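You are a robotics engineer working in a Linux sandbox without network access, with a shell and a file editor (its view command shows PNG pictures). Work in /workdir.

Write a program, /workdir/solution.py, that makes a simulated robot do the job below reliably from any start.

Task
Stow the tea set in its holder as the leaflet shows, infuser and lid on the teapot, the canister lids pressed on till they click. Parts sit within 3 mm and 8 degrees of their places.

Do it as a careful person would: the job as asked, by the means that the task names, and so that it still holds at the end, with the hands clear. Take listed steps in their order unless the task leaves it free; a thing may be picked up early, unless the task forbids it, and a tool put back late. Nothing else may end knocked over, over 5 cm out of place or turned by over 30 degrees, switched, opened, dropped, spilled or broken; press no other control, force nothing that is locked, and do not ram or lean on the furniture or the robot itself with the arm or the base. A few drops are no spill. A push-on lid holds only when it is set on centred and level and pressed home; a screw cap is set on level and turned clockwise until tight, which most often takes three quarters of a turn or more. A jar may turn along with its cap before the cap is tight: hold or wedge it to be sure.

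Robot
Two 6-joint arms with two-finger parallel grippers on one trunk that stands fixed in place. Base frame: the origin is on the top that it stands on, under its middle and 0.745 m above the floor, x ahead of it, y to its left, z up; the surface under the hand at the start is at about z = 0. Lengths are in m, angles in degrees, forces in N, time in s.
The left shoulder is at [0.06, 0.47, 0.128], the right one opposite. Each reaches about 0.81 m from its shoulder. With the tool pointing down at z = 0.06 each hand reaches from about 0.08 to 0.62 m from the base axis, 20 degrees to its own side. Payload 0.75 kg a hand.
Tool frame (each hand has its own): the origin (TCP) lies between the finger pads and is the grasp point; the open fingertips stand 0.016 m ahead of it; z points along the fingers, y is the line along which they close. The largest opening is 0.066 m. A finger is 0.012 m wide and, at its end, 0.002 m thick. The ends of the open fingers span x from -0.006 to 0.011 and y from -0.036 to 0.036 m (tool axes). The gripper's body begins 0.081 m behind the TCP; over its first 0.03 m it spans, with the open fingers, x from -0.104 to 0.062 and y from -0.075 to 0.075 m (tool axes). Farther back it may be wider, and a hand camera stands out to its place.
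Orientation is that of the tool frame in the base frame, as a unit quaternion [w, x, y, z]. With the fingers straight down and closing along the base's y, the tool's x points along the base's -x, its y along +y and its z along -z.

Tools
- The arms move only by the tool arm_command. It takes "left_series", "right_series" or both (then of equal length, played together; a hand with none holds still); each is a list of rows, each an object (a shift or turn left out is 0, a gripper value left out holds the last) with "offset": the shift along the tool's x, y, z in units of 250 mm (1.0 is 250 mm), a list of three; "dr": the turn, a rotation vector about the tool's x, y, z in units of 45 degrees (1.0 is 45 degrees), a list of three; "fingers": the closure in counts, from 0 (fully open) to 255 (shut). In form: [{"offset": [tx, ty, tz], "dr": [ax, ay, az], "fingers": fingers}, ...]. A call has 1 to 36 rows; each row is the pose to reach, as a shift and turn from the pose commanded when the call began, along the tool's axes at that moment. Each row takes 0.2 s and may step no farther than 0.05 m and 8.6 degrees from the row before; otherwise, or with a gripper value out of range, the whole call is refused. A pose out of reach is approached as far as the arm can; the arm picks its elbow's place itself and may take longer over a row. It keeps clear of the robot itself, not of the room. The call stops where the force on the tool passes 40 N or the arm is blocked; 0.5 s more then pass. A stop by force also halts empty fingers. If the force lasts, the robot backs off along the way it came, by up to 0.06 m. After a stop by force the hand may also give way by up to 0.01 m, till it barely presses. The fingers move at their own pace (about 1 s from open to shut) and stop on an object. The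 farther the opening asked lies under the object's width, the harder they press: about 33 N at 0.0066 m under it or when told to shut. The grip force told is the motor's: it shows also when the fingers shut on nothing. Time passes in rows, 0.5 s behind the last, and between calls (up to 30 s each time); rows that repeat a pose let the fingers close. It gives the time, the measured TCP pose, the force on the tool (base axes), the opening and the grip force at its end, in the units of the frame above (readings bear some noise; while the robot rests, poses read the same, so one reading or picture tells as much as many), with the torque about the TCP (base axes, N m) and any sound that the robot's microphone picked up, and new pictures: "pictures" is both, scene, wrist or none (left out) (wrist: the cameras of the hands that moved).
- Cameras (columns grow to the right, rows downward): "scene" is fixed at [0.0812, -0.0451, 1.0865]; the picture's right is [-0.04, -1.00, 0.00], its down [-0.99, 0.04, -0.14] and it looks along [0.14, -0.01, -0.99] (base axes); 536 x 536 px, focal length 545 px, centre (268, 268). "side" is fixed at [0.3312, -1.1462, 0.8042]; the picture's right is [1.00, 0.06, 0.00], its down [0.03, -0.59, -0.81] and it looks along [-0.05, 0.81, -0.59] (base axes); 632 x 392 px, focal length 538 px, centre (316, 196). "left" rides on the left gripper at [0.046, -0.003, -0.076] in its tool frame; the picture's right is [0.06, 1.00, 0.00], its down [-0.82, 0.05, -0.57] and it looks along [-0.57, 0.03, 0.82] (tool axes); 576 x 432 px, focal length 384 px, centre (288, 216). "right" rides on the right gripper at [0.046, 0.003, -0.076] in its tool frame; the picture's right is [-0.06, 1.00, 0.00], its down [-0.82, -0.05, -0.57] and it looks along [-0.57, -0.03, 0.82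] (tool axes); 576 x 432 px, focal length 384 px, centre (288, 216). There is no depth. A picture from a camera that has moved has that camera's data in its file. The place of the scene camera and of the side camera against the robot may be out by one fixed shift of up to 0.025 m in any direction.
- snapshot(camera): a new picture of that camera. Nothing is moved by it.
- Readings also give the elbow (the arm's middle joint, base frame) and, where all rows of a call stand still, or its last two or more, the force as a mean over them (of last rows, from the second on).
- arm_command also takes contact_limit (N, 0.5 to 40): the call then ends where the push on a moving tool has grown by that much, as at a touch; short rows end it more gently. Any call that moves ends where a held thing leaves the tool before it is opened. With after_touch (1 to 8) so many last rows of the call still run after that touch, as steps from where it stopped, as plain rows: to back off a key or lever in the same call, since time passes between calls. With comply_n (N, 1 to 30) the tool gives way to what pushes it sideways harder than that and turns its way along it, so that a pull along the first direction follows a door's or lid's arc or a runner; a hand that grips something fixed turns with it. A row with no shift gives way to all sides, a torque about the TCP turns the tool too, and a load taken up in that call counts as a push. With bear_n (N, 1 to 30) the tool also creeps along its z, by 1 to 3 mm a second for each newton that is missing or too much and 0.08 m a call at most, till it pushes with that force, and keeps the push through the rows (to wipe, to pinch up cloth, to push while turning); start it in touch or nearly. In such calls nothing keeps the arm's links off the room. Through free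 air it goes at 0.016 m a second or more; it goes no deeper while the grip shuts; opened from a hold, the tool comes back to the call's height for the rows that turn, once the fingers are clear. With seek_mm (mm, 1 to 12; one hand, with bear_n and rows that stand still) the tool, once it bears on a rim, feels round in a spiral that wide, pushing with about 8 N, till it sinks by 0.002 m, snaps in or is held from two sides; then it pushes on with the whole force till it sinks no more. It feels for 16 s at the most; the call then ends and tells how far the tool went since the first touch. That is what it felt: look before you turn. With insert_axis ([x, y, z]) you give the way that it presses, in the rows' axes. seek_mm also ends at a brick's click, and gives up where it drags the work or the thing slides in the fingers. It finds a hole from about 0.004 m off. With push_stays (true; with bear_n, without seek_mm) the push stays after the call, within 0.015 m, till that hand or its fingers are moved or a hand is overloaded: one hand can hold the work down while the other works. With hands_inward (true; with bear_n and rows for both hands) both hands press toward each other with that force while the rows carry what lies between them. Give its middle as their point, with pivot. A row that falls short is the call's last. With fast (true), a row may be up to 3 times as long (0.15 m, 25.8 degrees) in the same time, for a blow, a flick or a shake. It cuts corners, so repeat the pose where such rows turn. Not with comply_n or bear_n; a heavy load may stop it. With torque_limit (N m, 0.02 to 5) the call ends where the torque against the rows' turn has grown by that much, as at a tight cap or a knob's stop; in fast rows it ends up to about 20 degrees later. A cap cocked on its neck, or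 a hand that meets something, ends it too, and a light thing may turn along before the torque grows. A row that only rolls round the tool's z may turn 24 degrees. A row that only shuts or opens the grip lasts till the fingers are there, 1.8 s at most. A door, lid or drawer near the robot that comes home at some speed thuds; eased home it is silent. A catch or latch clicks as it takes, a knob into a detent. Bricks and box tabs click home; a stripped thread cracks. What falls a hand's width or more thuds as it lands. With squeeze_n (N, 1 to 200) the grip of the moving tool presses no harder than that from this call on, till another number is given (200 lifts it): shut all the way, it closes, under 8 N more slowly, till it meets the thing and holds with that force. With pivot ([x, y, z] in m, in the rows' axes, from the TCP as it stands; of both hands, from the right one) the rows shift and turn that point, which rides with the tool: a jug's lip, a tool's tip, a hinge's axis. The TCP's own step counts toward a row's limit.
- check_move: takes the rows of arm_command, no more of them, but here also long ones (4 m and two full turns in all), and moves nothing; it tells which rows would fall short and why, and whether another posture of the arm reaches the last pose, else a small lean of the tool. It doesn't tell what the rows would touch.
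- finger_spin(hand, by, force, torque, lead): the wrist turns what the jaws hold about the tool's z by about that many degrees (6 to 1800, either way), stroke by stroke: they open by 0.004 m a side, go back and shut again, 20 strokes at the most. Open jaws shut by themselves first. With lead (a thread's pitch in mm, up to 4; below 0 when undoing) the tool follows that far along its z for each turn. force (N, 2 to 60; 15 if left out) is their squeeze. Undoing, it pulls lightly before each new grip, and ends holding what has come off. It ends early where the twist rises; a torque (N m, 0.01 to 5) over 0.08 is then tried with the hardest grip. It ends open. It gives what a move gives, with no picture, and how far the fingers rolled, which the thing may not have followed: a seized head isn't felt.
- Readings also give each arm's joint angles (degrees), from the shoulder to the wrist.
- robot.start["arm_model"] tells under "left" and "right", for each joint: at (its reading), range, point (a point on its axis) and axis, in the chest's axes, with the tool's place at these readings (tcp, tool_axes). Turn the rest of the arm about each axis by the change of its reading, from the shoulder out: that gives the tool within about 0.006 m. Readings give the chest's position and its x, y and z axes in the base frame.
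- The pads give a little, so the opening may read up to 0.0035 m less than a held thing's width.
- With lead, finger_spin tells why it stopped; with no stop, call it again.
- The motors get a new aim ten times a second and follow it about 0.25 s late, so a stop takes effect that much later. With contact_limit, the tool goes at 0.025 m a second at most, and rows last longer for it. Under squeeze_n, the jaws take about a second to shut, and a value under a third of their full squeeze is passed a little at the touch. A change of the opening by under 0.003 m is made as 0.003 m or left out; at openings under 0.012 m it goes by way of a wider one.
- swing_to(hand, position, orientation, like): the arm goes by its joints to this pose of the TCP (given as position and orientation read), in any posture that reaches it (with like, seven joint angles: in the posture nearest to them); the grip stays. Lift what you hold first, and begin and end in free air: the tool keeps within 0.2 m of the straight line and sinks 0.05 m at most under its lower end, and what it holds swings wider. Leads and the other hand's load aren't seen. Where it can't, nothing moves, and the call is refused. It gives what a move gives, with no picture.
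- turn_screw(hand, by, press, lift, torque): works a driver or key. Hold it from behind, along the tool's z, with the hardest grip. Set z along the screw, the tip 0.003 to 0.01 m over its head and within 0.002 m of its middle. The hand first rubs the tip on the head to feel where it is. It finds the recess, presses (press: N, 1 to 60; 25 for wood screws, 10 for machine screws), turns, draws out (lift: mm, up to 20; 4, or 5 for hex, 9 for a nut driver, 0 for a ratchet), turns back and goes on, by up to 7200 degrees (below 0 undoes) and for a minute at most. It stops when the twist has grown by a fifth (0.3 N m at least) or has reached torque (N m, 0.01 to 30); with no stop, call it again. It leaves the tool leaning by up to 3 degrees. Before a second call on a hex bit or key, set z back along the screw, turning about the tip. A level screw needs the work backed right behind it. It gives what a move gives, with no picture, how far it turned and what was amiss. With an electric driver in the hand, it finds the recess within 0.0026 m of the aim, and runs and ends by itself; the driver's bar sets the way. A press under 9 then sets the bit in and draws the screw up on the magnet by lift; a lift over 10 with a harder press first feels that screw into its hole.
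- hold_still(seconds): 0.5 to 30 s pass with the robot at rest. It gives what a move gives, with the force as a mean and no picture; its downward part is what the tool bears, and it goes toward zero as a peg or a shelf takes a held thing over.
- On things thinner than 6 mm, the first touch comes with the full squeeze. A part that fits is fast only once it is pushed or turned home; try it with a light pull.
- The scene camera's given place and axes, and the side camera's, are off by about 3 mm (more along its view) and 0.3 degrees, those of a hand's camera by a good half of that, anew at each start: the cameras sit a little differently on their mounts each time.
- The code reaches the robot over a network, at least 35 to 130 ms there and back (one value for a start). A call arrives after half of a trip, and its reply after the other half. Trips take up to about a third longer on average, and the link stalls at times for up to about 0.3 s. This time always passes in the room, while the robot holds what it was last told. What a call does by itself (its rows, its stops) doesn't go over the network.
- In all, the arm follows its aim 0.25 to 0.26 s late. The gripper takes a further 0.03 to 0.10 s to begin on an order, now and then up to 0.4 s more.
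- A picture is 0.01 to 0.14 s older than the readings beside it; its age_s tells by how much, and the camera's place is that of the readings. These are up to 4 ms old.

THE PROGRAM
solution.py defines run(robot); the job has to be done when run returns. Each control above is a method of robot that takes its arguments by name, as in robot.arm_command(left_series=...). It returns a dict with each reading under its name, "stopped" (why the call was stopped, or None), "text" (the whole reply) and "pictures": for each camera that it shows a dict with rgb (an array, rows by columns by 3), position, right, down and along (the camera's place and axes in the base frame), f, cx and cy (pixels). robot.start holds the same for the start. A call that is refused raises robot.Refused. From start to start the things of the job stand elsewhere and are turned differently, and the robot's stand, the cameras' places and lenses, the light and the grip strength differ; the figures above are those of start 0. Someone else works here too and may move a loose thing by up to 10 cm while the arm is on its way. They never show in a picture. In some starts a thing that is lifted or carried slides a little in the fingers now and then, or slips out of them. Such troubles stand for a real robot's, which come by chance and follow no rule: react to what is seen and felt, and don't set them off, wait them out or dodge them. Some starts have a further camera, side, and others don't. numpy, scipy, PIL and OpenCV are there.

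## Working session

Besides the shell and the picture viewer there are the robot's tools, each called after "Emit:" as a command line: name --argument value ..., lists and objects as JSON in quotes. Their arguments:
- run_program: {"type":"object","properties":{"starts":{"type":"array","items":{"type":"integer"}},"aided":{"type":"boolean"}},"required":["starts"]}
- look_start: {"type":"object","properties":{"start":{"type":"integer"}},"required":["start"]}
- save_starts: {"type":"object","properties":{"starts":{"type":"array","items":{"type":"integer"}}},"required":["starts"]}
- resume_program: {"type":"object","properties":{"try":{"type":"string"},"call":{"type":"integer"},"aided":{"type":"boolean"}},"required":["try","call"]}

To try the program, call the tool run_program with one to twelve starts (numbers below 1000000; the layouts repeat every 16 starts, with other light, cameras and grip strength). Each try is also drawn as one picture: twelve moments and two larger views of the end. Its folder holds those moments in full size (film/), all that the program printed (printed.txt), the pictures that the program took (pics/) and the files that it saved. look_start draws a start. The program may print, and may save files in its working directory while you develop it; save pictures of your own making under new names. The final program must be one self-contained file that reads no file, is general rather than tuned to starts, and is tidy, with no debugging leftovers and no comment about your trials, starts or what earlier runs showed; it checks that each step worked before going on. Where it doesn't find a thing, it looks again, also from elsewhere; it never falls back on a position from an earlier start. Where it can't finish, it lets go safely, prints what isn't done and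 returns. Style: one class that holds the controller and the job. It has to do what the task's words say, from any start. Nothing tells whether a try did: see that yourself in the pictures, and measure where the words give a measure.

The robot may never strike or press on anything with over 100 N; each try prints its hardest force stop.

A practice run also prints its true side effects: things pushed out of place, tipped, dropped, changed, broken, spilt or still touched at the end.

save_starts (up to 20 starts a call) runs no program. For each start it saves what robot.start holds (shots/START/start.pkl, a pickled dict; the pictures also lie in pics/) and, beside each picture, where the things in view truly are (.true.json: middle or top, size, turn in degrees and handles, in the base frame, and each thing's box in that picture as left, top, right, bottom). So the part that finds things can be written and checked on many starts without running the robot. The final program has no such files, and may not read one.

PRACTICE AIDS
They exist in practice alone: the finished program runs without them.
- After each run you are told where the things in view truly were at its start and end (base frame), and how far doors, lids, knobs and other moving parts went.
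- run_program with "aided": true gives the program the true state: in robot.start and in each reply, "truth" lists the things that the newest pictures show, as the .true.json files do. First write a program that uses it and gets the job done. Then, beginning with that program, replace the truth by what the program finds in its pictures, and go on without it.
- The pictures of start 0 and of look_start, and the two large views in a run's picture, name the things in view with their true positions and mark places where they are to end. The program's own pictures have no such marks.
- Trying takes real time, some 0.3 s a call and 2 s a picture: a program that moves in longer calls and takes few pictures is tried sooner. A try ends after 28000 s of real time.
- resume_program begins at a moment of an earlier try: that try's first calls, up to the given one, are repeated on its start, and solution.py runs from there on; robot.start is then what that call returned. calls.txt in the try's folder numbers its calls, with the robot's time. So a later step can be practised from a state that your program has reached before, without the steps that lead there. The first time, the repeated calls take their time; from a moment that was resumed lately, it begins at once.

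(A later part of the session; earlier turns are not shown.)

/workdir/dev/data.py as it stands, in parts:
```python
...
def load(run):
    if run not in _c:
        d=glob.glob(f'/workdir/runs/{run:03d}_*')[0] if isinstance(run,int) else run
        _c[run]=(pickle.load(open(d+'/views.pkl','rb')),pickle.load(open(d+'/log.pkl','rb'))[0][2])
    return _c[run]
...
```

View /workdir/runs/022_start18/film.png

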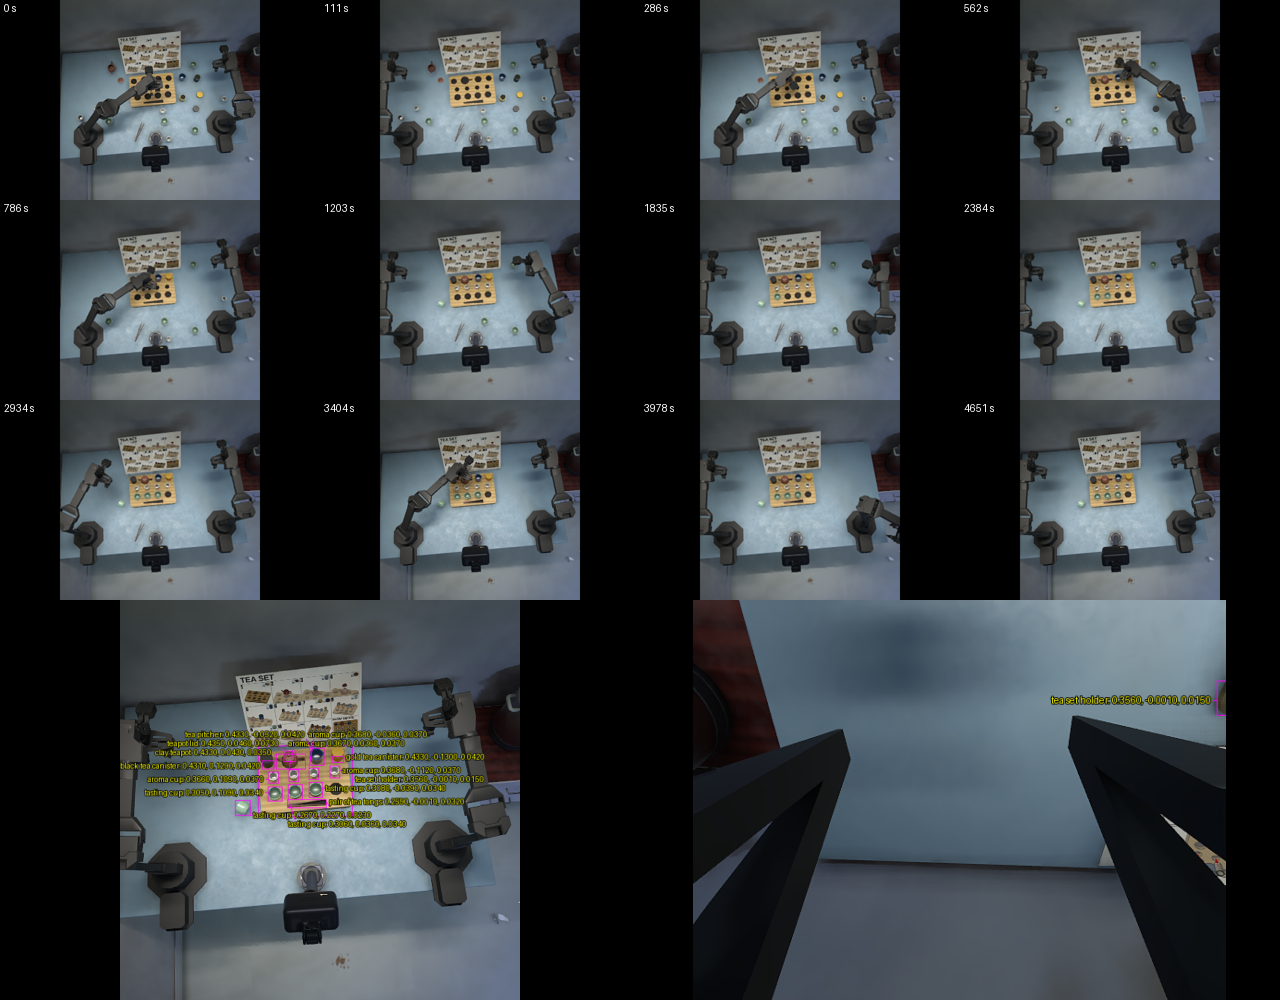

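```bash
cd /workdir; cat > dev/slides.py <<'E'
import pickle,glob,sys,numpy as np
from scipy.spatial.transform import Rotation
np.set_printoptions(precision=1,suppress=True,linewidth=200)
for pat in sys.argv[1:]:
  for f in sorted(glob.glob(f'/workdir/runs/{pat}*/log.pkl')):
    L=pickle.load(open(f,'rb')); out=[]
    for h in('left','right'):
        prev=None
        for n,(name,kw,r) in enumerate(L):
            if h+'_position' not in r or not r.get('truth'): continue
            if r[h+'_grip_force']<15 or r[h+'_grip_width']<0.004: 
                if prev and 'left the tool' in str(r.get('stopped')): out.append((n,h,prev[0],'SLIP'))
                prev=None; continue
            q=r[h+'_orientation']; R=Rotation.from_quat([*q[1:],q[0]]).as_matrix(); p=np.array(r[h+'_position'])
            t=min(r['truth'],key=lambda t:np.linalg.norm(t['centre']-p)); rel=(t['centre']-p)@R*1e3
            if np.linalg.norm(rel)>60: prev=None; continue
            if prev and prev[0]==t['name'] and (np.linalg.norm(rel-prev[1])>(6 if len(kw.get(h+'_series',[]))>12 else 3.5) or abs(t['tilt']-prev[2])>4): out.append((n,h,t['name'],'rows',len(kw.get(h+'_series',[])),rel-prev[1],'tilt',prev[2],t['tilt'],'w %.1f %.1f'%(prev[3]*1e3,r[h+'_grip_width']*1e3)))
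            prev=(t['name'],rel,t['tilt'],r[h+'_grip_width'])
    print(f.split('/')[3]); [print('   ',*o) for o in sorted(out,key=lambda o:o[0])]
E
python dev/slides.py 022 | cut -c1-130
```

```text
022_start15
    239 left black tea canister rows 8 [ 4.8 -0.5 -6. ] tilt 0 0 w 44.5 44.5
    240 left black tea canister rows 6 [ 1.2  0.7 -5.3] tilt 0 0 w 44.5 44.5
    268 right gold tea canister rows 6 [-3.2  0.4 -7.4] tilt 0 0 w 44.5 44.5
    321 left aroma cup rows 12 [ 2.2  3.2 -0.2] tilt 1 1 w 31.0 31.0
    481 left pair of tea tongs rows 36 [7.  6.9 1.9] tilt 0 0 w 18.5 18.5
022_start16
    166 right tea pitcher rows 21 [ 0.3 -7.3 -4. ] tilt 0 0 w 45.8 45.8
    276 left black tea canister rows 8 [  0.1   1.1 -12.5] tilt 0 1 w 44.0 44.0
    300 right gold tea canister rows 2 [-0.4 -5.7 -1.4] tilt 0 0 w 44.0 44.0
    306 right gold tea canister rows 8 [-0.5  0.1 -6.5] tilt 0 0 w 44.0 44.0
    307 right gold tea canister rows 6 [-0.  -0.3 -6.2] tilt 0 1 w 44.0 44.0
    333 left aroma cup rows 7 [-1.2  0.9 -1.9] tilt 1 7 w 31.1 31.1
    417 left tasting cup rows 20 [5.6 4.9 0.3] tilt 1 0 w 47.0 47.0
    465 right tasting cup rows 12 [ 3.2 -3.8 -1.6] tilt 0 0 w 46.8 46.8
    572 left tasting cup rows 3 [-3.7 -4.1 -0. ] tilt 0 0 w 9.0 8.9
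    578 left tasting cup rows 8 [-0.1 -0.9 -6.7] tilt 0 0 w 8.9 9.1
022_start17
    113 left clay teapot rows 19 [ 7.6 -0.5  0.2] tilt 1 0 w 56.9 56.9
    202 right tea pitcher rows 25 [4.5 4.3 4.6] tilt 0 3 w 46.1 46.1
    212 right tea pitcher rows 7 [ 0.6 -0.4 -0.6] tilt 1 8 w 46.1 46.1
    215 right tea pitcher rows 3 [ 0.2 -0.9 -0.2] tilt 9 3 w 46.1 46.1
    272 left black tea canister rows 6 [ 2.   0.4 21.1] tilt 0 0 w 41.8 37.4
    277 left black tea canister rows 14 [-0.4  4.  -2.4] tilt 1 19 w 37.4 37.4
    280 left black tea canister rows 6 [ 2.8 -0.5 -2.6] tilt 19 22 w 37.4 37.4
    299 left black tea canister rows 17 [ 6.3 -7.6  5.2] tilt 0 0 w 41.8 41.8
    356 left black tea canister rows 6 [ 0.4  0.2 -3.7] tilt 0 0 w 44.6 44.6
    357 left black tea canister rows 6 [ 0.2 -0.4 -3.6] tilt 0 0 w 44.6 44.6
    385 right gold tea canister rows 8 [ 1.5 -0.7 -6.1] tilt 0 0 w 44.3 44.3
    386 right gold tea canister rows 6 [-0.2  0.1 -5.7] tilt 0 1 w 44.3 44.3
    405 left aroma cup rows 18 [-2.1  5.5  1.6] tilt 0 0 w 30.6 30.6
    426 left aroma cup rows 28 [-1.4  6.3  1.4] tilt 0 1 w 30.6 30.6
    537 left tasting cup rows 17 [-8.1 -2.3  0.8] tilt 0 0 w 47.2 47.2
    610 right pair of tea tongs SLIP
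    737 left pair of tea tongs rows 17 [4.  8.4 5.3] tilt 91 90 w 14.8 14.8
022_start18
    209 right black tea canister rows 27 [-1.7  1.2  7.5] tilt 0 0 w 41.8 41.8
    346 left black tea canister rows 8 [-1.8  1.7 -8. ] tilt 0 0 w 44.6 44.6
    347 left black tea canister rows 6 [-0.1 -0.4 -4.8] tilt 0 1 w 44.6 44.6
    374 right gold tea canister rows 8 [ 1.8  0.3 -4.1] tilt 0 0 w 44.6 44.6
    375 right gold tea canister rows 6 [-0.2 -0.7 -5. ] tilt 0 0 w 44.6 44.3
    377 right gold tea canister rows 6 [-2.   0.9 13.6] tilt 0 0 w 44.3 44.3
    379 right gold tea canister rows 7 [ 9.3 -0.4 -7.4] tilt 0 0 w 44.3 44.3
    384 right gold tea canister rows 8 [ 3.1 -0.9 -1.9] tilt 0 0 w 44.3 44.3
    386 right gold tea canister rows 6 [ 1.   0.1 -4.1] tilt 0 0 w 44.3 44.3
    387 right gold tea canister rows 6 [ 2.2 -0.7 13.8] tilt 0 0 w 44.3 44.3
    390 right gold tea canister rows 7 [  6.6   3.6 -10.5] tilt 0 0 w 44.3 44.3
    396 right gold tea canister rows 8 [ 3.7  2.6 -3.5] tilt 0 0 w 44.3 44.3
    398 right gold tea canister rows 3 [ 4.8  0.7 12. ] tilt 0 0 w 44.3 44.3
    401 right gold tea canister rows 3 [-2.7 -0.4 -6.7] tilt 0 0 w 44.3 44.3
    405 right gold tea canister rows 8 [-0.3  0.8 -5.3] tilt 0 0 w 44.3 44.3
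    407 right gold tea canister rows 6 [-2.6  0.9 -4. ] tilt 0 3 w 44.3 44.3
    525 left tasting cup SLIP
    829 left tasting cup rows 20 [-7.  -3.6 -1.6] tilt 1 0 w 46.8 46.4
022_start19
    259 left black tea canister rows 8 [ 0.1  0.4 -8.5] tilt 0 0 w 44.3 44.3
    260 left black tea canister rows 6 [ 0.4  0.1 -4.9] tilt 0 0 w 44.3 44.3
    284 right gold tea canister rows 6 [-0.5 -0.4 -5.1] tilt 0 0 w 44.0 44.0
    303 left aroma cup rows 15 [ 5.  -3.8  0.9] tilt 1 0 w 31.1 31.1
    389 left tasting cup rows 16 [-7.  -1.5  0.2] tilt 0 0 w 46.8 46.8
    485 left pair of tea tongs rows 27 [ 7.3 14.9  3.1] tilt 0 0 w 9.8 9.8
022_start26
    158 right tea pitcher rows 24 [12.3 -2.5  2.3] tilt 0 0 w 47.3 47.3
    255 right gold tea canister rows 8 [ -1.4  -0.6 -10.2] tilt 0 0 w 44.2 44.2
    256 right gold tea canister rows 6 [ 0.7 -0.  -4.1] tilt 0 0 w 44.2 44.2
    418 right tasting cup rows 7 [-1.9  0.3 -0.8] tilt 1 10 w 46.5 46.2
    433 right tasting cup rows 17 [-1.4 10.2 -0.6] tilt 0 0 w 47.0 47.0
022_start27
    180 right tea pitcher rows 36 [ 3.5 13.2 -2.3] tilt 0 0 w 46.0 46.0
    264 left black tea canister rows 8 [-1.2 -0.5 -6.6] tilt 0 0 w 44.4 44.4
    265 left black tea canister rows 6 [-1.9  0.2 -6.6] tilt 0 1 w 44.4 44.4
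    287 right gold tea canister rows 8 [ -4.1  -0.1 -10.6] tilt 0 0 w 44.6 44.6
    288 right gold tea canister rows 6 [-0.6 -0.3 -5.3] tilt 0 0 w 44.6 44.6
    443 left tasting cup rows 15 [-3.2 -5.1  0.4] tilt 0 0 w 46.2 46.2
    519 left pair of tea tongs rows 35 [ -9.9 -11.7  -2.9] tilt 1 0 w 18.9 18.9
022_start28
    140 left teapot lid rows 14 [-1.2 -8.   1.5] tilt 1 1 w 12.4 12.4
    165 right tea pitcher rows 19 [-2.   7.1 -0.1] tilt 0 0 w 47.4 47.4
    220 left black tea canister rows 32 [ 5.5 -7.2  1.1] tilt 1 0 w 41.6 41.6
    292 left black tea canister rows 6 [ 0.2 -0.9 -5.3] tilt 0 0 w 44.6 44.6
    356 left aroma cup rows 17 [-4.1 -9.   1. ] tilt 0 0 w 30.4 30.4
    449 left tasting cup rows 28 [-7.8 -2.9  4. ] tilt 0 1 w 45.8 45.8
```

```bash
cd /workdir; sed -n '/PLAN gold lid/,/PLAN aroma/p' runs/022_start18/dbg.txt | cut -c1-130 | awk '!/thing sup/ || prev!=$1 {print} {prev=($0 ~ /thing sup/)?$1:""}' | head -70; sed -n '/PLAN pitcher/,/SETBACK/p' runs/022_start17/dbg.txt | cut -c1-130 | awk '!/thing sup/ || prev!=$1 {print} {prev=($0 ~ /thing sup/)?$1:""}' | head -22
```

```text
 356  645.6 ===== PLAN gold lid [ 289.43 -348.     -0.24] right effort 0.0 lean 0  cpu 68
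 359  652.5 thing sup 0.73 n 106 [ 0.53  0.83  0.27  0.01  0.03 -0.  ] tilt 0.0
 362  655.4 thing sup 0.75 n 106 [ 0.16 -0.27 -0.06 -0.05  0.1  -0.  ] tilt 0.1
 362  655.4 steer [-1.14  0.13  0.51]
 365  660.3 gripped gold lid w 44.6 [ 0.71 -1.57  0.91  0.18  0.48  0.26]
 368  666.4 thing sup 0.82 n 74 [-0.16 -0.1  -0.42 -0.11  0.62 -0.  ] tilt 0.8
 368  666.4 holder sup 0.98 n 42 [ 0.36 -0.08  0.09 -0.01  0.   -0.05]
 370  668.4 thing sup 0.80 n 74 [ 0.06  0.1  -0.1   0.26 -0.1   0.  ] tilt 0.0
 370  668.4 holder sup 0.97 n 37 [ 0.59 -0.09  0.13 -0.02 -0.01 -0.07]
 370  668.4 steer [-0.08  0.53 16.43]
 371  669.6 steer [-0.71  0.7  14.04]
 372  670.6 steer [-0.59  0.8  13.93]
 373  671.6 steer [-0.21 -0.13 13.05]
 374  673.8 lowered to 5.0 [ 1.41 -0.25  8.94 -0.2  -0.33  0.38] F [0.7, -0.2, 1.4] w 44.6
 375  675.6 lowered to 2.0 [ 1.8  -0.13  3.94 -0.3  -0.66  0.41] F [1.3, 1.1, 7.7] w 44.3
 376  677.4 lowered to -2.0 [ 1.47 -0.05  3.73 -0.24 -1.53  0.43] F [2.1, 0.5, 8.2] w 44.3
 378  679.2 thing sup 0.48 n 68 [-1.48 -0.6  -0.31 -4.11  8.66 -0.  ] tilt 9.3
 378  679.2 holder sup 0.98 n 38 [ 0.51 -0.33 -0.18 -0.04  0.    0.03]
 380  682.9 thing sup 0.79 n 64 [-0.17 -0.02  0.17  0.18  0.34  0.  ] tilt 1.0
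 380  682.9 holder None
 381  682.9 above 0.9573432719452183 0.9573409256858252 0.047596981633240575
 381  682.9 steer [-1.55  1.13 12.26]
 382  684.6 steer [-1.7  -0.69 11.79]
 383  685.5 steer [-2.57 -0.04 11.28]
 384  687.8 lowered to 5.0 [ 0.43  0.94 10.17  0.56  0.28 -0.56] F [0.8, -0.8, 3.4] w 44.3
 385  689.5 lowered to 2.0 [ 2.13  0.72  7.47  0.59 -0.33 -0.53] F [-1.0, -0.2, 4.3] w 44.3
 386  691.4 lowered to -2.0 [ 3.61  0.82  3.9   0.67 -1.59 -0.5 ] F [-1.2, 0.8, 10.4] w 44.3
 388  693.1 thing sup 0.29 n 65 [-0.71 -0.41 -0.15  0.22  0.86 -0.  ] tilt 1.3
 388  693.1 holder None
 389  693.1 above 0.9543552602404956 0.955188806999617 0.05945324470976003
 391  697.1 thing sup 0.80 n 59 [ 0.21  0.06 -0.08  0.08  0.08 -0.  ] tilt 0.7
 391  697.1 holder None
 392  697.1 above 0.9573048965555077 0.9576581092928936 0.050886938449220875
 392  697.1 steer [-1.8  -1.6  11.89]
 393  698.7 steer [-3.51 -1.5  10.67]
 394  699.6 steer [-3.85  0.91 10.22]
 395  700.6 steer [-3.91  0.51 10.22]
 396  702.8 lowered to 5.0 [ 1.52 -0.72  9.39  0.37  0.18 -0.19] F [-0.8, -0.6, 2.8] w 44.3
 397  704.6 lowered to 2.0 [ 2.56 -0.53  8.13  0.54 -0.52 -0.15] F [0.8, 0.0, 5.6] w 44.3
 399  705.8 thing sup 0.88 n 60 [-0.72 -0.4   0.24 -2.39  4.15  0.  ] tilt 5.1
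 399  705.8 holder None
 400  705.8 above 0.9500774036701817 0.9509610700954912 0.044183869544509105
 402  707.5 thing sup 0.87 n 60 [ 0.03  0.02 -0.02  0.02  0.09 -0.  ] tilt 0.7
 402  707.5 holder None
 403  707.5 above 0.9506660437999439 0.9509404780695339 0.05000755902752145
 403  707.5 steer [-1.74 -0.52 13.93]
 404  709.2 steer [-2.46  0.3  12.92]
 405  711.4 lowered to 5.0 [ 1.02 -0.55  8.69  0.09 -0.02 -0.13] F [0.2, -0.5, 1.7] w 44.3
 406  713.2 lowered to 2.0 [ 1.4   0.39  6.31  0.41 -0.35 -0.23] F [-2.3, -1.8, 5.9] w 44.3
 407  715.0 lowered to -2.0 [ 2.5   0.37  2.63  0.36 -0.75 -0.04] F [-0.7, 0.3, 6.1] w 44.3
 408  716.8 pressed 4 F [0.0, 0.3, 6.5]
   # 409 arm_command heard: snap
 409  718.6 pressed 6 F [-1.9, -2.4, 12.0]
 415  726.8 holder sup 0.99 n 43 [-0.15 -0.22 -0.28  0.02  0.04 -0.01]
 415  726.8 thing sup 0.62 n 92 [-3.61 -1.75 -0.87 -1.29  2.14 -0.  ] tilt 0.3
 415  726.8 SEATED gold lid [-0.49  0.17 -1.04  0.13 -0.25 15.01] tilt 0.3
 415  726.8 ===== PLAN aroma cup 0 [245.05 402.16   0.16] left effort 0.1 lean 0  cpu 75
 191  355.9 ===== PLAN pitcher [ 148.66 -278.93   -0.8 ] right effort 1.1 lean 0  cpu 41
 194  366.7 thing sup 0.71 n 126 [ 0.24  0.58 -2.02 -0.01 -0.15 -0.82] tilt 0.2
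 197  370.0 thing sup 0.67 n 125 [ 0.26 -0.01  0.39 -0.04 -0.14  0.27] tilt 0.4
 197  370.0 steer [-0.75 -0.5  -0.72]
 200  375.9 gripped pitcher w 46.1 [ 2.33  1.31  1.6  -0.36  0.23 -0.33]
 203  383.6 thing sup 0.87 n 69 [ 0.95 -1.19 -1.8  -1.99 -2.01 -0.03] tilt 2.8
 203  383.6 holder sup 0.89 n 47 [ 0.13  0.34  0.17 -0.03  0.02  0.02]
 205  385.7 thing sup 0.85 n 69 [-0.17 -0.   -0.08  0.01  0.06 -0.23] tilt 0.9
 205  385.7 holder sup 0.98 n 34 [0.18 0.85 0.01 0.01 0.02 0.  ]
 205  385.7 steer [-2.24 -0.57 16.3 ]
 206  387.1 steer [-3.61 -0.6  14.29]
 207  388.1 steer [-3.69 -0.66 14.49]
 208  389.1 steer [-3.76 -0.73 14.59]
 209  390.2 steer [-3.29  1.48 14.75]
 210  391.2 steer [-3.85 -0.13 14.81]
 211  394.0 lowered to 13.0 [ 1.12 -1.2  15.9   0.12  0.8  -0.66] F [-0.2, 0.7, 0.0] w 46.1
 212  396.0 lowered to -2.0 [-0.37 -0.1   7.3   0.22  1.   -0.7 ] F [-5.1, -3.7, 9.1] w 46.1
 214  397.8 thing sup 0.62 n 85 [-2.16  3.17  0.1   5.87  5.22  0.11] tilt 6.8
 214  397.8 holder sup 0.89 n 50 [ 0.08  0.39  0.33 -0.1  -0.05 -0.07]
 216  400.7 thing sup 0.70 n 88 [-0.51 -0.22  1.31  1.4   1.22 -1.15] tilt 2.6
 216  400.7 holder sup 0.81 n 57 [ 0.23  0.54 -0.05  0.02  0.02  0.07]
 216  400.7 steer [ 0.7   1.7  28.72]
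```

```bash
cd /workdir; ls; wc -l src/*.py; cat src/a_geometry.py
```

```text
dev
mont.py
pics
runs
shots
solution.py
src
src_021
start0
tt.py
v
  229 src/a_geometry.py
  125 src/b_shapes.py
  149 src/c_edges.py
   83 src/d_kinds.py
  114 src/e_room.py
  151 src/f_finding.py
  385 src/g_class.py
  303 src/h_handling.py
  104 src/i_job.py
    4 src/z_run.py
 1647 total
"""Stows a tea set in its holder with two soft arms, guided by the hand cameras.

The scene camera finds the things. The holder's pockets then serve as a calibration target that
tells where each hand truly is. Every thing is located again from close by before it is gripped,
measured in the hand, and lined up over its place before it is lowered.
Lengths are in metres; angles are in radians unless a name or a comment says degrees.
"""
import itertools
from collections import Counter
from contextlib import suppress
from types import SimpleNamespace

import cv2
import numpy as np
from numpy.linalg import inv, norm
from scipy.optimize import least_squares
from scipy.spatial.transform import Rotation

MM = 0.001
DEG = np.pi / 180
HANDS = ("left", "right")
UP = np.array([0.0, 0.0, 1.0])


class Record(SimpleNamespace):
    """Named values; a record equals only itself."""
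    __eq__, __ne__, __hash__ = object.__eq__, object.__ne__, object.__hash__


# ------------------------------------------------------------------------------------ geometry

def frame(position=(0, 0, 0), rotation=np.eye(3)):
    pose = np.eye(4)
    pose[:3, :3], pose[:3, 3] = rotation, position
    return pose


def about_y(angle):
    c, s = np.cos(angle), np.sin(angle)
    return np.array([[c, 0, s], [0, 1, 0], [-s, 0, c]])


def about_z(angle):
    c, s = np.cos(angle), np.sin(angle)
    return np.array([[c, -s, 0], [s, c, 0], [0, 0, 1]])


def standing(x, y, z=0.0, yaw=0.0):
    return frame((x, y, z), about_z(yaw))


def raised(pose, height):
    return frame(height * UP) @ pose


def carried(pose, points):
    return np.asarray(points) @ pose[:3, :3].T + pose[:3, 3]


def rotation_of(vector):
    return cv2.Rodrigues(np.asarray(vector, float))[0]


def vector_of(rotation):
    return Rotation.from_matrix(rotation).as_rotvec()


def twisted(pose, twist, pivot):
    """The pose shifted by twist[:3] and turned by twist[3:] about the pivot."""
    rotation = rotation_of(twist[3:])
    return frame(pivot + twist[:3] - rotation @ pivot, rotation) @ pose


def between(start, end, share):
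    turn = rotation_of(share * vector_of(start[:3, :3].T @ end[:3, :3]))
    return frame(start[:3, 3] + share * (end[:3, 3] - start[:3, 3]), start[:3, :3] @ turn)


def yaw_of(pose):
    return np.arctan2(pose[1, 0] - pose[0, 1], pose[0, 0] + pose[1, 1])


def laid_flat(pose, height=0.0):
    return standing(*pose[:2, 3], height, yaw_of(pose))


def tilt_of(pose):
    return np.arccos(np.clip(pose[2, 2], -1, 1))


def apart(a, b):
    """Level distance between two poses."""
    return norm(a[:2, 3] - b[:2, 3])


def unlike(a, b, shift=0.03, turn=20 * DEG):
    """How far two poses differ, in units of so much shift and turn."""
    return np.hypot(norm(a[:3, 3] - b[:3, 3]) / shift, norm(vector_of(a[:3, :3].T @ b[:3, :3])) / turn)


def wrapped(angle):
    return (angle + np.pi) % (2 * np.pi) - np.pi


def unit(vectors):
    return vectors / np.maximum(norm(vectors, axis=-1, keepdims=True), 1e-12)


def heading_of(tool):
    return np.arctan2(-tool[0, 1], tool[1, 1])


def pointing_down(heading, lean=0.0):
    """Tool axes with the camera looking along `heading` and the fingers leaning that way."""
    return about_z(heading) @ about_y(np.pi - lean)


# ---------------------------------------------------------------------------------- kinematics

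UPPER_ARM, FOREARM, HAND_LENGTH = np.hypot(0.3, 0.06), 0.3, 0.1997
ELBOW_BEND = np.arctan2(0.06, 0.3)
SHOULDER = {"left": np.array([0.06, 0.47, 0.128]), "right": np.array([0.06, -0.47, 0.128])}
# Plans keep to the easy range of the joints; the moves that carry them out may use the full range.
EASY_RANGE = DEG * np.array([[-130, 130], [-98, 66], [28, 172], [-100, 100], [12, 121], [-168, 168]])
FULL_RANGE = DEG * np.array([[-140, 140], [-101, 69], [15, 176], [-110, 110], [8, 125], [-174, 174]])


def forward(hand, joints):
    """Tool pose for the joints: waist, shoulder, elbow, forearm roll, wrist pitch, wrist roll."""
    waist = about_z(joints[0])
    forearm = waist @ about_y(joints[1] + joints[2])
    tool = forearm @ about_z(joints[3]) @ about_y(joints[4]) @ about_z(joints[5])
    elbow = SHOULDER[hand] + UPPER_ARM * waist @ about_y(joints[1] + ELBOW_BEND)[:, 2]
    return frame(elbow + FOREARM * forearm[:, 2] + HAND_LENGTH * tool[:, 2], tool)


def inverse(hand, pose):
    """Joints for a tool pose, elbow up; a pose beyond reach gives the stretched arm."""
    wrist = pose[:3, 3] - HAND_LENGTH * pose[:3, 2] - SHOULDER[hand]
    cosine = (wrist @ wrist - UPPER_ARM ** 2 - FOREARM ** 2) / (2 * UPPER_ARM * FOREARM)
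    bend = np.arccos(np.clip(cosine, -1, 1))
    waist = np.arctan2(wrist[1], wrist[0])
    upper = (np.arctan2(np.hypot(wrist[0], wrist[1]), wrist[2])
             - np.arctan2(FOREARM * np.sin(bend), UPPER_ARM + FOREARM * np.cos(bend)))
    rest = (about_z(waist) @ about_y(upper + bend)).T @ pose[:3, :3]
    return np.array([waist, upper - ELBOW_BEND, bend + ELBOW_BEND, np.arctan2(rest[1, 2], rest[0, 2]),
                     np.arccos(np.clip(rest[2, 2], -1, 1)), np.arctan2(rest[2, 1], -rest[2, 0])])


def in_range(joints, limits=EASY_RANGE):
    return bool(np.all(joints > limits[:, 0]) and np.all(joints < limits[:, 1]))


def sag(hand, joints):
    """How far gravity pulls each joint beyond its aim."""
    upper, fore = np.sin(joints[1] + ELBOW_BEND), np.sin(joints[1] + joints[2])
    outward = forward(hand, joints)[:3, 2] @ about_z(joints[0])[:, 0]
    return DEG * np.array([0, 0.7 * upper + 0.75 * fore, 0.55 * fore, 0, 0.8 * outward, 0])


FRICTION = DEG * np.array([0.25, 0.65, 0.55, 0.28, 0.15, 0.45])
# For each joint: how briskly its aim crosses the friction when it turns back, and how much of its last miss is made up.
BRISKNESS, TRUST = np.array([1.2, 20, 20, 1.2, 20, 1.2]), np.array([1, 0.5, 0.5, 1, 0.5, 1])
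# An arm's error: six joint offsets, six joint gains, the shift and turn of its base, the turn of its camera.
ERROR_SPREAD = np.r_[DEG * np.array([1.5, 1.5, 1.5, 4, 3, 3]), [0.7 * DEG] * 6, 0.015, 0.015, 0.005,
                     DEG * np.array([0.7, 0.7, 0.7]), [0.25 * DEG] * 3]


def true_tool(hand, joints, error):
    joints = joints + error[:6] + error[6:12] * np.sin(joints - [0, 0, 1.5, 0, 1.5, 0])
    return twisted(forward(hand, joints), error[12:18], SHOULDER[hand])


def true_joints(hand, pose, error, rounds=2):
    """The joint readings at which the tool truly has this pose."""
    base = twisted(np.eye(4), error[12:18], SHOULDER[hand])
    wanted = joints = inverse(hand, inv(base) @ pose)
    for _ in range(rounds):
        joints = wanted - error[:6] - error[6:12] * np.sin(joints - [0, 0, 1.5, 0, 1.5, 0])
    return joints


def lifted(arm, pose, height):
    """The pose raised, and drawn toward the shoulder where the arm would have to stretch too far."""
    pose, inward = raised(pose, height), unit((SHOULDER[arm.hand] - pose[:3, 3]) * (1, 1, 0))
    for _ in range(25 if height > 0 else 0):
        if true_joints(arm.hand, pose, arm.error)[2] > EASY_RANGE[2, 0]:
            break
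        pose = frame(0.004 * inward) @ pose
    return pose


def eased(way, start, end, stride):
    """Poses along way(0..1) that start and end softly and lie no farther apart than the stride."""
    probes = [start] + [way(share) for share in (0.25, 0.5, 0.75)] + [end]
    length = sum(max(norm(b[:3, 3] - a[:3, 3]) / stride, norm(vector_of(a[:3, :3].T @ b[:3, :3])) / (7 * DEG))
                 for a, b in zip(probes, probes[1:]))
    count = int(np.ceil(length)) + (3 if length > 1 else 1)
    speeds = np.minimum(np.minimum(np.arange(count) + 1, count - np.arange(count)), 3)
    return [way(share) for share in np.cumsum(speeds) / speeds.sum()]


def straight(start, end, stride=0.03):
    return eased(lambda share: between(start, end, share), start, end, stride)


def swing(hand, start, end, pull):
    """A way round the shoulder, drawn in by `pull` at its middle; the wrist keeps within its turn."""
    def polar(pose):
        x, y, z = pose[:3, 3] - SHOULDER[hand]
        bearing, heading = np.arctan2(y, x), heading_of(pose)
        return np.array([np.hypot(x, y), bearing, z, wrapped(heading - bearing)]), frame(
            rotation=about_z(-heading) @ pose[:3, :3])

    (first, first_lean), (last, last_lean) = polar(start), polar(end)

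    def way(share):
        radius, bearing, z, turn = first + share * (last - first)
        radius -= pull * np.sin(np.pi * share)
        return frame(SHOULDER[hand] + (radius * np.cos(bearing), radius * np.sin(bearing), z),
                     about_z(bearing + turn)) @ between(first_lean, last_lean, share)

    return eased(way, start, end, 0.035)


def by_joints(hand, start, end):
    """A way on which all joints turn evenly."""
    first, last = inverse(hand, start), inverse(hand, end)
    return eased(lambda share: forward(hand, first + share * (last - first)), start, end, 0.035)
```

```bash
cd /workdir; cat src/b_shapes.py src/c_edges.py
```

```text
# -------------------------------------------------------------------------------------- shapes
# An outline is a pair of arrays, edge points and their tangents, for a given place of the eye.

def ring_edges(radius, height, count, centre=(0, 0)):
    angles = (np.arange(count) + 0.5) * 2 * np.pi / count
    c, s = np.cos(angles), np.sin(angles)
    return np.c_[centre[0] + radius * c, centre[1] + radius * s, np.full(count, height)], np.c_[-s, c, 0 * c]


def line_edges(corners, spacing):
    """Points along a polyline, clear of its corners."""
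    points, tangents = [], []
    for start, end in zip(corners, corners[1:]):
        count = max(1, round(norm(end - start) / spacing))
        points.append(start + np.outer((np.arange(count) + 0.5) / count, end - start))
        tangents.append(np.tile(unit(end - start), (count, 1)))
    return np.vstack(points), np.vstack(tangents)


def joined(outlines):
    return np.vstack([points for points, _ in outlines]), np.vstack([tangents for _, tangents in outlines])


def turned_shape(profile, rings, tubes=(), lip=None):
    """A body of revolution from its outer profile and the rings that always show, as (radius, height) in mm.

    The clearest ring comes first. Tubes (handle, spout) are rows of x, z and radius. A lip moves that
    ring outward: at so many degrees from x, by so many mm.
    """
    def ring(radius, height):
        return ring_edges(radius, height, round(radius / MM * 2.2))

    profile, creases = MM * np.array(profile, float), [ring(*row) for row in MM * np.array(rings, float)]
    wall, way = line_edges(np.c_[profile, 0 * profile[:, 0]], 3 * MM)
    slopes = unit(np.diff(np.vstack([(0, 0), profile]), axis=0))
    bends = [(ring(*corner), below, above) for corner, below, above in zip(profile, slopes, slopes[1:])
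             if below[0] * above[1] - below[1] * above[0] > 0.01 and corner[1] not in MM * np.array(rings)[:, 1]]
    if lip:
        half = np.r_[0:30:1.5, 30:181:6]
        angles = np.r_[-half[:0:-1], half]
        corners = [about_z(angle * DEG) @ (rings[0][0] + np.interp(abs(angle), *lip), 0, rings[0][1]) for angle in angles]
        creases[0] = line_edges(MM * np.array(corners), 3 * MM)
    axes = [line_edges(MM * np.insert(np.array(tube, float), 1, 0, 1), 3 * MM) for tube in tubes]

    def outline(eye):
        pieces = list(creases)
        for (points, tangents), *sides in bends:
            out = np.c_[unit(points[:, :2]), 0 * points[:, 2]]
            below, above = (((eye - points) * (out * slope[1] - UP * slope[0])).sum(1) > 0 for slope in sides)
            pieces.append((points[below != above], tangents[below != above]))
        cosine = (wall[:, 0] - (wall[:, 1] - eye[2]) * way[:, 0] / np.maximum(way[:, 1], 1e-6)) / np.hypot(*eye[:2])
        grazed = (abs(cosine) < 0.98) & (np.arange(len(wall)) % (1 + int(2 * abs(unit(eye)[2]) ** 4)) == 0)
        for side in (1, -1):
            angles = np.arctan2(eye[1], eye[0]) + side * np.arccos(cosine[grazed])
            out = np.c_[np.cos(angles), np.sin(angles), 0 * angles]
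            points = out * wall[grazed, :1] + UP * wall[grazed, 1:2]
            pieces.append((points, np.cross(unit(eye - points), out * way[grazed, 1:2] - UP * way[grazed, :1])))
            for middle, along in axes:
                flank = unit(np.cross(along[:, :3], eye - middle[:, :3]))
                pieces.append((middle[:, :3] + side * middle[:, 3:] * flank, unit(along[:, :3])))
        points, tangents = joined(pieces)
        ray = points[:, None] + unit(eye - points)[:, None] * MM * np.array([1.5, 3, 5, 8, 12, 17, 23, 30, 40])[:, None]
        solid = np.interp(ray[..., 2], profile[:, 1], profile[:, 0], left=0, right=0) - 0.2 * MM
        shown = ~np.any(np.hypot(ray[..., 0], ray[..., 1]) < solid, 1)
        shown[:sum(len(points) for points, _ in creases)] |= bool(lip)
        return points[shown], tangents[shown]

    body = np.vstack([ring_edges(radius, height, 16)[0] for radius, height in profile])
    return Record(outline=outline, rising=False, body=body, hull=np.vstack([body] + [middle[:, :3] for middle, _ in axes]),
                  radius=profile[:, 0].max(), height=profile[-1, 1], ring=MM * np.array(rings[0]))


HOLDER_TOP = 0.030
HOLDER_HALF = np.array([0.118, 0.165])
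HOLDER_CORNERS = np.array([(x, y, z) for x in np.linspace(-0.118, 0.118, 9) for y in np.linspace(-0.165, 0.165, 9)
                           for z in (0, HOLDER_TOP)])
ROW_Y = (0.111, 0.037, -0.037, -0.111)
POCKETS = {"black canister": (0.076, 0.130, 0.02177), "teapot": (0.076, 0.048, 0.0314),
           "pitcher": (0.076, -0.051, 0.02527), "gold canister": (0.076, -0.130, 0.02177),
           **{f"aroma cup {n}": (0.011, y, 0.01633) for n, y in enumerate(ROW_Y)},
           **{f"tasting cup {n}": (-0.049, y, 0.02396) for n, y in enumerate(ROW_Y)}}


def holder_shape(filled=()):
    """The edges of the holder's top, without the filled pockets; the wood lies to their right."""
    def cut(*corners, spacing=3.5 * MM):
        return line_edges(np.array([(x * MM, y * MM, HOLDER_TOP) for x, y in corners]), spacing)

    pieces = [ring_edges(radius, HOLDER_TOP, round(radius / MM * 1.8), (x, y))
              for name, (x, y, radius) in POCKETS.items() if name != "teapot" and name not in filled]
    if "teapot" not in filled:
        corners = [(76 + 31.4 * np.cos(a), 48 + 31.4 * np.sin(a)) for a in DEG * np.arange(-60, 241, 30)]
        pieces += [cut(*corners), cut((71.4, 16), (71.4, -7.6), (80.6, -7.6), (80.6, 16))]
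    if "tongs" not in filled:
        pieces.append(cut((-91.2, 71.25), (-100.8, 71.25), (-107.8, -71.25), (-84.2, -71.25), (-91.2, 71.25)))
    sides = (((118, 148), (118, -148)), ((101, -165), (-101, -165)), ((-118, -148), (-118, 148)), ((-101, 165), (101, 165)))
    edges = joined(pieces + [cut(*side, spacing=6 * MM) for side in sides])
    return Record(outline=lambda eye: edges, rising=True)


def flat_shape(*polylines, spacing, rising):
    edges = joined([line_edges(MM * np.array(corners, float), MM * spacing) for corners in polylines])
    return Record(outline=lambda eye: edges, rising=rising)


def on_fingers(points, opening):
    """Points of a finger (mm; y counts outward from its pad) on both fingers, in tool axes."""
    points = MM * np.array(points, float) + (0, opening / 2, 0)
    return points, points * (1, -1, 1)


def fingers_shape(opening):
    edges = joined([line_edges(side, 2 * MM) for corners in (
        [(8.3, 0.1, 16), (-1.6, 0.1, 16), (-20, 5.2, -35)], [(8.3, 4.2, 14), (12.2, 12.1, -5)])
        for side in on_fingers(corners, opening)])
    return Record(outline=lambda eye: edges, rising=False)


FINGER_BLADE = [(8.3, 0, 16), (-1.6, 0, 16), (8, 3.4, 16), (-20, 5.2, -35), (19.5, 27, -41), (16, 6, -41), (-20, 27, -35)]
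FINGER_BASE = [(x, y, z) for x, z in ((21, -40), (26, -46), (28, -60), (-20, -40)) for y in (7, 70)]
LEAFLET_HALF, LEAFLET_LENGTH, LEAFLET_LEAN = 0.21, 0.31, 27.5 * DEG
LEAFLET_CORNERS = np.array([(up * np.sin(LEAFLET_LEAN), side * LEAFLET_HALF, up * np.cos(LEAFLET_LEAN))
                            for up, side in ((0, 1), (LEAFLET_LENGTH, 1), (LEAFLET_LENGTH, -1), (0, -1))])


# ------------------------------------------------------------------------------- edge matching

def camera_pose(picture):
    u, _, v = np.linalg.svd(np.array([picture["right"], picture["down"], picture["along"]], float).T)
    return frame(picture["position"], u @ v)


def make_view(picture, pose):
    """A picture made ready for matching, taken from `pose`."""
    rgb = cv2.GaussianBlur(picture["rgb"].astype(np.float32), (0, 0), 0.7)
    return Record(rgb=rgb, pose=pose, f=picture["f"], centre=np.array([picture["cx"], picture["cy"]], float),
                  hidden=np.zeros(rgb.shape[:2], np.uint8), strength=None)


def project(view, points):
    local = (np.asarray(points) - view.pose[:3, 3]) @ view.pose[:3, :3]
    return view.centre + view.f * local[..., :2] / np.maximum(local[..., 2:], 0.005)


def on_level(view, pixels, height):
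    """Where the rays through the pixels meet a level plane."""
    flat = (np.asarray(pixels, float) - view.centre) / view.f
    rays = np.concatenate([flat, np.ones(flat.shape[:-1] + (1,))], -1) @ view.pose[:3, :3].T
    return view.pose[:3, 3] + rays * (height - view.pose[2, 3]) / np.minimum(rays[..., 2:], -1e-3)


def sample(image, pixels):
    """Bilinear samples of an image at a two-dimensional array of pixels."""
    return cv2.remap(image, (pixels - 0.5).astype(np.float32), None, cv2.INTER_LINEAR,
                     borderMode=cv2.BORDER_REPLICATE)


def in_sight(view, pixels, border=3):
    rows, columns = view.hidden.shape
    u, v = pixels[..., 0], pixels[..., 1]
    inside = (u > border) & (u < columns - border) & (v > border) & (v < rows - border)
    return inside & (view.hidden[np.clip(v, 0, rows - 1).astype(int), np.clip(u, 0, columns - 1).astype(int)] == 0)


def hide(view, points, margin):
    """Marks what lies behind the convex hull of the points as not to be seen."""
    points = points[(points - view.pose[:3, 3]) @ view.pose[:3, 2] > 0.005]
    if len(points):
        hull = cv2.convexHull(np.clip(project(view, points), -20000, 20000).astype(np.int32))
        cv2.fillConvexPoly(view.hidden, hull, 1)
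        cv2.polylines(view.hidden, [hull], True, 1, max(2 * margin, 1))


def edge_strength(view):
    """How clearly an edge runs across each of eight directions, 0 to 1, for every pixel."""
    if view.strength is None:
        dx, dy = (cv2.Sobel(np.log(view.rgb + 20), cv2.CV_32F, *order) * 0.375 for order in ((1, 0), (0, 1)))
        xx, xy, yy = ((a * b).sum(2) for a, b in ((dx, dx), (dx, dy), (dy, dy)))
        maps = []
        for angle in np.arange(8) * np.pi / 8:
            c, s = np.cos(angle), np.sin(angle)
            across, along = c * c * xx + 2 * c * s * xy + s * s * yy, s * s * xx - 2 * c * s * xy + c * c * yy
            maps.append(cv2.GaussianBlur(np.maximum(across - along, 0) / (xx + yy + 0.04), (0, 0), 0.8))
        view.strength = np.array(maps)
    return view.strength


def outline_in(view, shape, pose, pivot):
    """The shape's edge points as pixels, with their normals and their change for a small twist."""
    points, tangents = shape.outline(carried(inv(pose), view.pose[:3, 3]))
    world = carried(pose, points)
    pixels = project(view, world)
    along = unit(project(view, world + 1e-4 * tangents @ pose[:3, :3].T) - pixels)
    motions = [np.broadcast_to(axis, world.shape) for axis in np.eye(3)]
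    motions += [np.cross(axis, world - pivot) for axis in np.eye(3)]
    change = np.stack([(project(view, world + 1e-5 * motion) - pixels) / 1e-5 for motion in motions], -1)
    ahead = (world - view.pose[:3, 3]) @ view.pose[:3, 2] > 0.02
    return pixels[ahead], np.c_[-along[:, 1], along[:, 0]][ahead], change[ahead]


def search_edges(view, shape, spread, pivot):
    """Coarse search within twice the spread for the twist that matches the edges best."""
    pixels, normals, change = outline_in(view, shape, np.eye(4), pivot)
    rows, columns = view.hidden.shape
    near = np.flatnonzero(np.all(abs(pixels - view.centre) < view.centre + 30, 1))
    if len(near) < 12:
        return np.zeros(6)
    near = near[np.linspace(0, len(near) - 1, min(len(near), 110)).astype(int)]
    pixels, normals, change = pixels[near], normals[near], change[near] * spread
    _, sizes, ways = np.linalg.svd(np.einsum("nk,nkj->nj", normals, change), full_matrices=False)
    counts = np.clip(np.round(2 * sizes[:3] / np.sqrt(len(near)) / 1.2), 0, 40).astype(int)
    while np.prod(2 * counts + 1) > 20000:
        counts = counts * 7 // 8
    steps = np.stack(np.meshgrid(*[np.arange(-n, n + 1) * 2 / max(n, 1) for n in counts]), -1).reshape(-1, 3)
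    moved = (steps @ (change @ ways[:3].T).reshape(-1, 3).T).astype(np.float32).reshape(len(steps), -1, 2) + pixels
    u, v = np.clip(moved[..., 0], 0, columns - 1).astype(int), np.clip(moved[..., 1], 0, rows - 1).astype(int)
    direction = np.round(np.arctan2(normals[:, 1], normals[:, 0]) * 8 / np.pi).astype(int) % 8
    score = np.where(in_sight(view, moved), edge_strength(view)[direction, v, u], 0.15).mean(1)
    return steps[np.argmax(score - 0.004 * (steps ** 2).sum(1))] @ ways[:3] * spread


def nearest_edges(view, pixels, normals, reach, rising):
    """Offset and clearness of the edge near each pixel; with `rising`, only where red rises."""
    offsets = np.arange(-reach - 2, reach + 2.01, 0.5)
    profile = sample(view.rgb, pixels[:, None] + offsets[:, None] * normals[:, None])
    step = profile[:, 4:] - profile[:, :-4]
    step = np.maximum(1.7 * step[..., 0], 0) if rising else norm(step, axis=2)
    left, middle, right = step[:, :-2], step[:, 1:-1], step[:, 2:]
    offsets = offsets[3:-3]
    contrast = (middle >= left) * (middle > right) * middle / (profile[:, 3:-3].mean(2) + 20)
    merit = contrast / (contrast + 0.3) * np.exp(-0.5 * (offsets / reach) ** 2)
    best = np.arange(len(pixels)), merit.argmax(1)
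    bend = np.minimum(left[best] - 2 * middle[best] + right[best], -1e-6)
    found = offsets[best[1]] + np.clip(0.25 * (left[best] - right[best]) / bend, -0.5, 0.5)
    return found, contrast[best] ** 2 / (contrast[best] ** 2 + 0.1 ** 2)


def fit_edges(view, shape, guess, spread, pivot=None, search=True, reach=4, restarts=0):
    """Fits the shape's pose to the picture's edges, held to the guess by the spread.

    The spread is a shift (mm) and a turn (degrees) about the pivot, in the shape's own axes. Gives the
    pose, the share of the visible outline that lies on edges and the number of visible points.
    Restarts free a fit that has caught on a neighbouring edge.
    """
    def settle(twist, reach):
        for reach in [r for r in (20, 16, 12, 9, 7, 5, 4, 3, 3, 2, 2) if r <= reach]:
            pixels, normals, change = outline_in(view, shape, twisted(np.eye(4), twist, pivot), pivot + twist[:3])
            seen = in_sight(view, pixels)
            if seen.sum() < 12:
                return Record(pose=guess, support=0.0, merit=-1.0, seen=0)
            slope = np.einsum("nk,nkj->nj", normals[seen], change[seen])
            offsets, clear = nearest_edges(view, pixels[seen], normals[seen], reach, shape.rising)
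            step = np.zeros(6)
            for scale in (0.6, 0.4, 0.3):
                weight = 0.5 * clear / (1 + ((offsets - slope @ step) / (scale * reach)) ** 2) ** 2
                step = np.linalg.solve((slope.T * weight) @ slope + np.diag(spread ** -2),
                                       (slope.T * weight) @ offsets - twist / spread ** 2)
            twist = twist + step
        support = np.mean(clear / (1 + (abs(offsets - slope @ step) / 1.1) ** 4))
        return Record(pose=guess @ twisted(np.eye(4), twist, pivot), support=support, seen=int(seen.sum()),
                      merit=support - 0.006 * np.sum((twist / spread) ** 2), twist=twist, slope=slope * spread)

    spread = np.maximum(np.r_[MM * np.array(spread[:3]), DEG * np.array(spread[3:])], 1e-7)
    pivot = np.zeros(3) if pivot is None else carried(inv(guess), pivot)
    if search:
        edge_strength(view)
    view = Record(**{**vars(view), "pose": inv(guess) @ view.pose})
    best = settle(search_edges(view, shape, spread, pivot) if search else np.zeros(6), reach)
    for number, kick in enumerate(np.random.default_rng(0).normal(size=(restarts * bool(best.seen), 6))):
        scatter = np.linalg.cholesky(inv(best.slope.T @ best.slope / (8 * best.seen) + np.eye(6)))
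        fit = settle(best.twist + spread * (scatter @ kick), 4) if number else settle(np.zeros(6), reach)
        best = max(best, fit, key=lambda fit: fit.merit)
    return best
```

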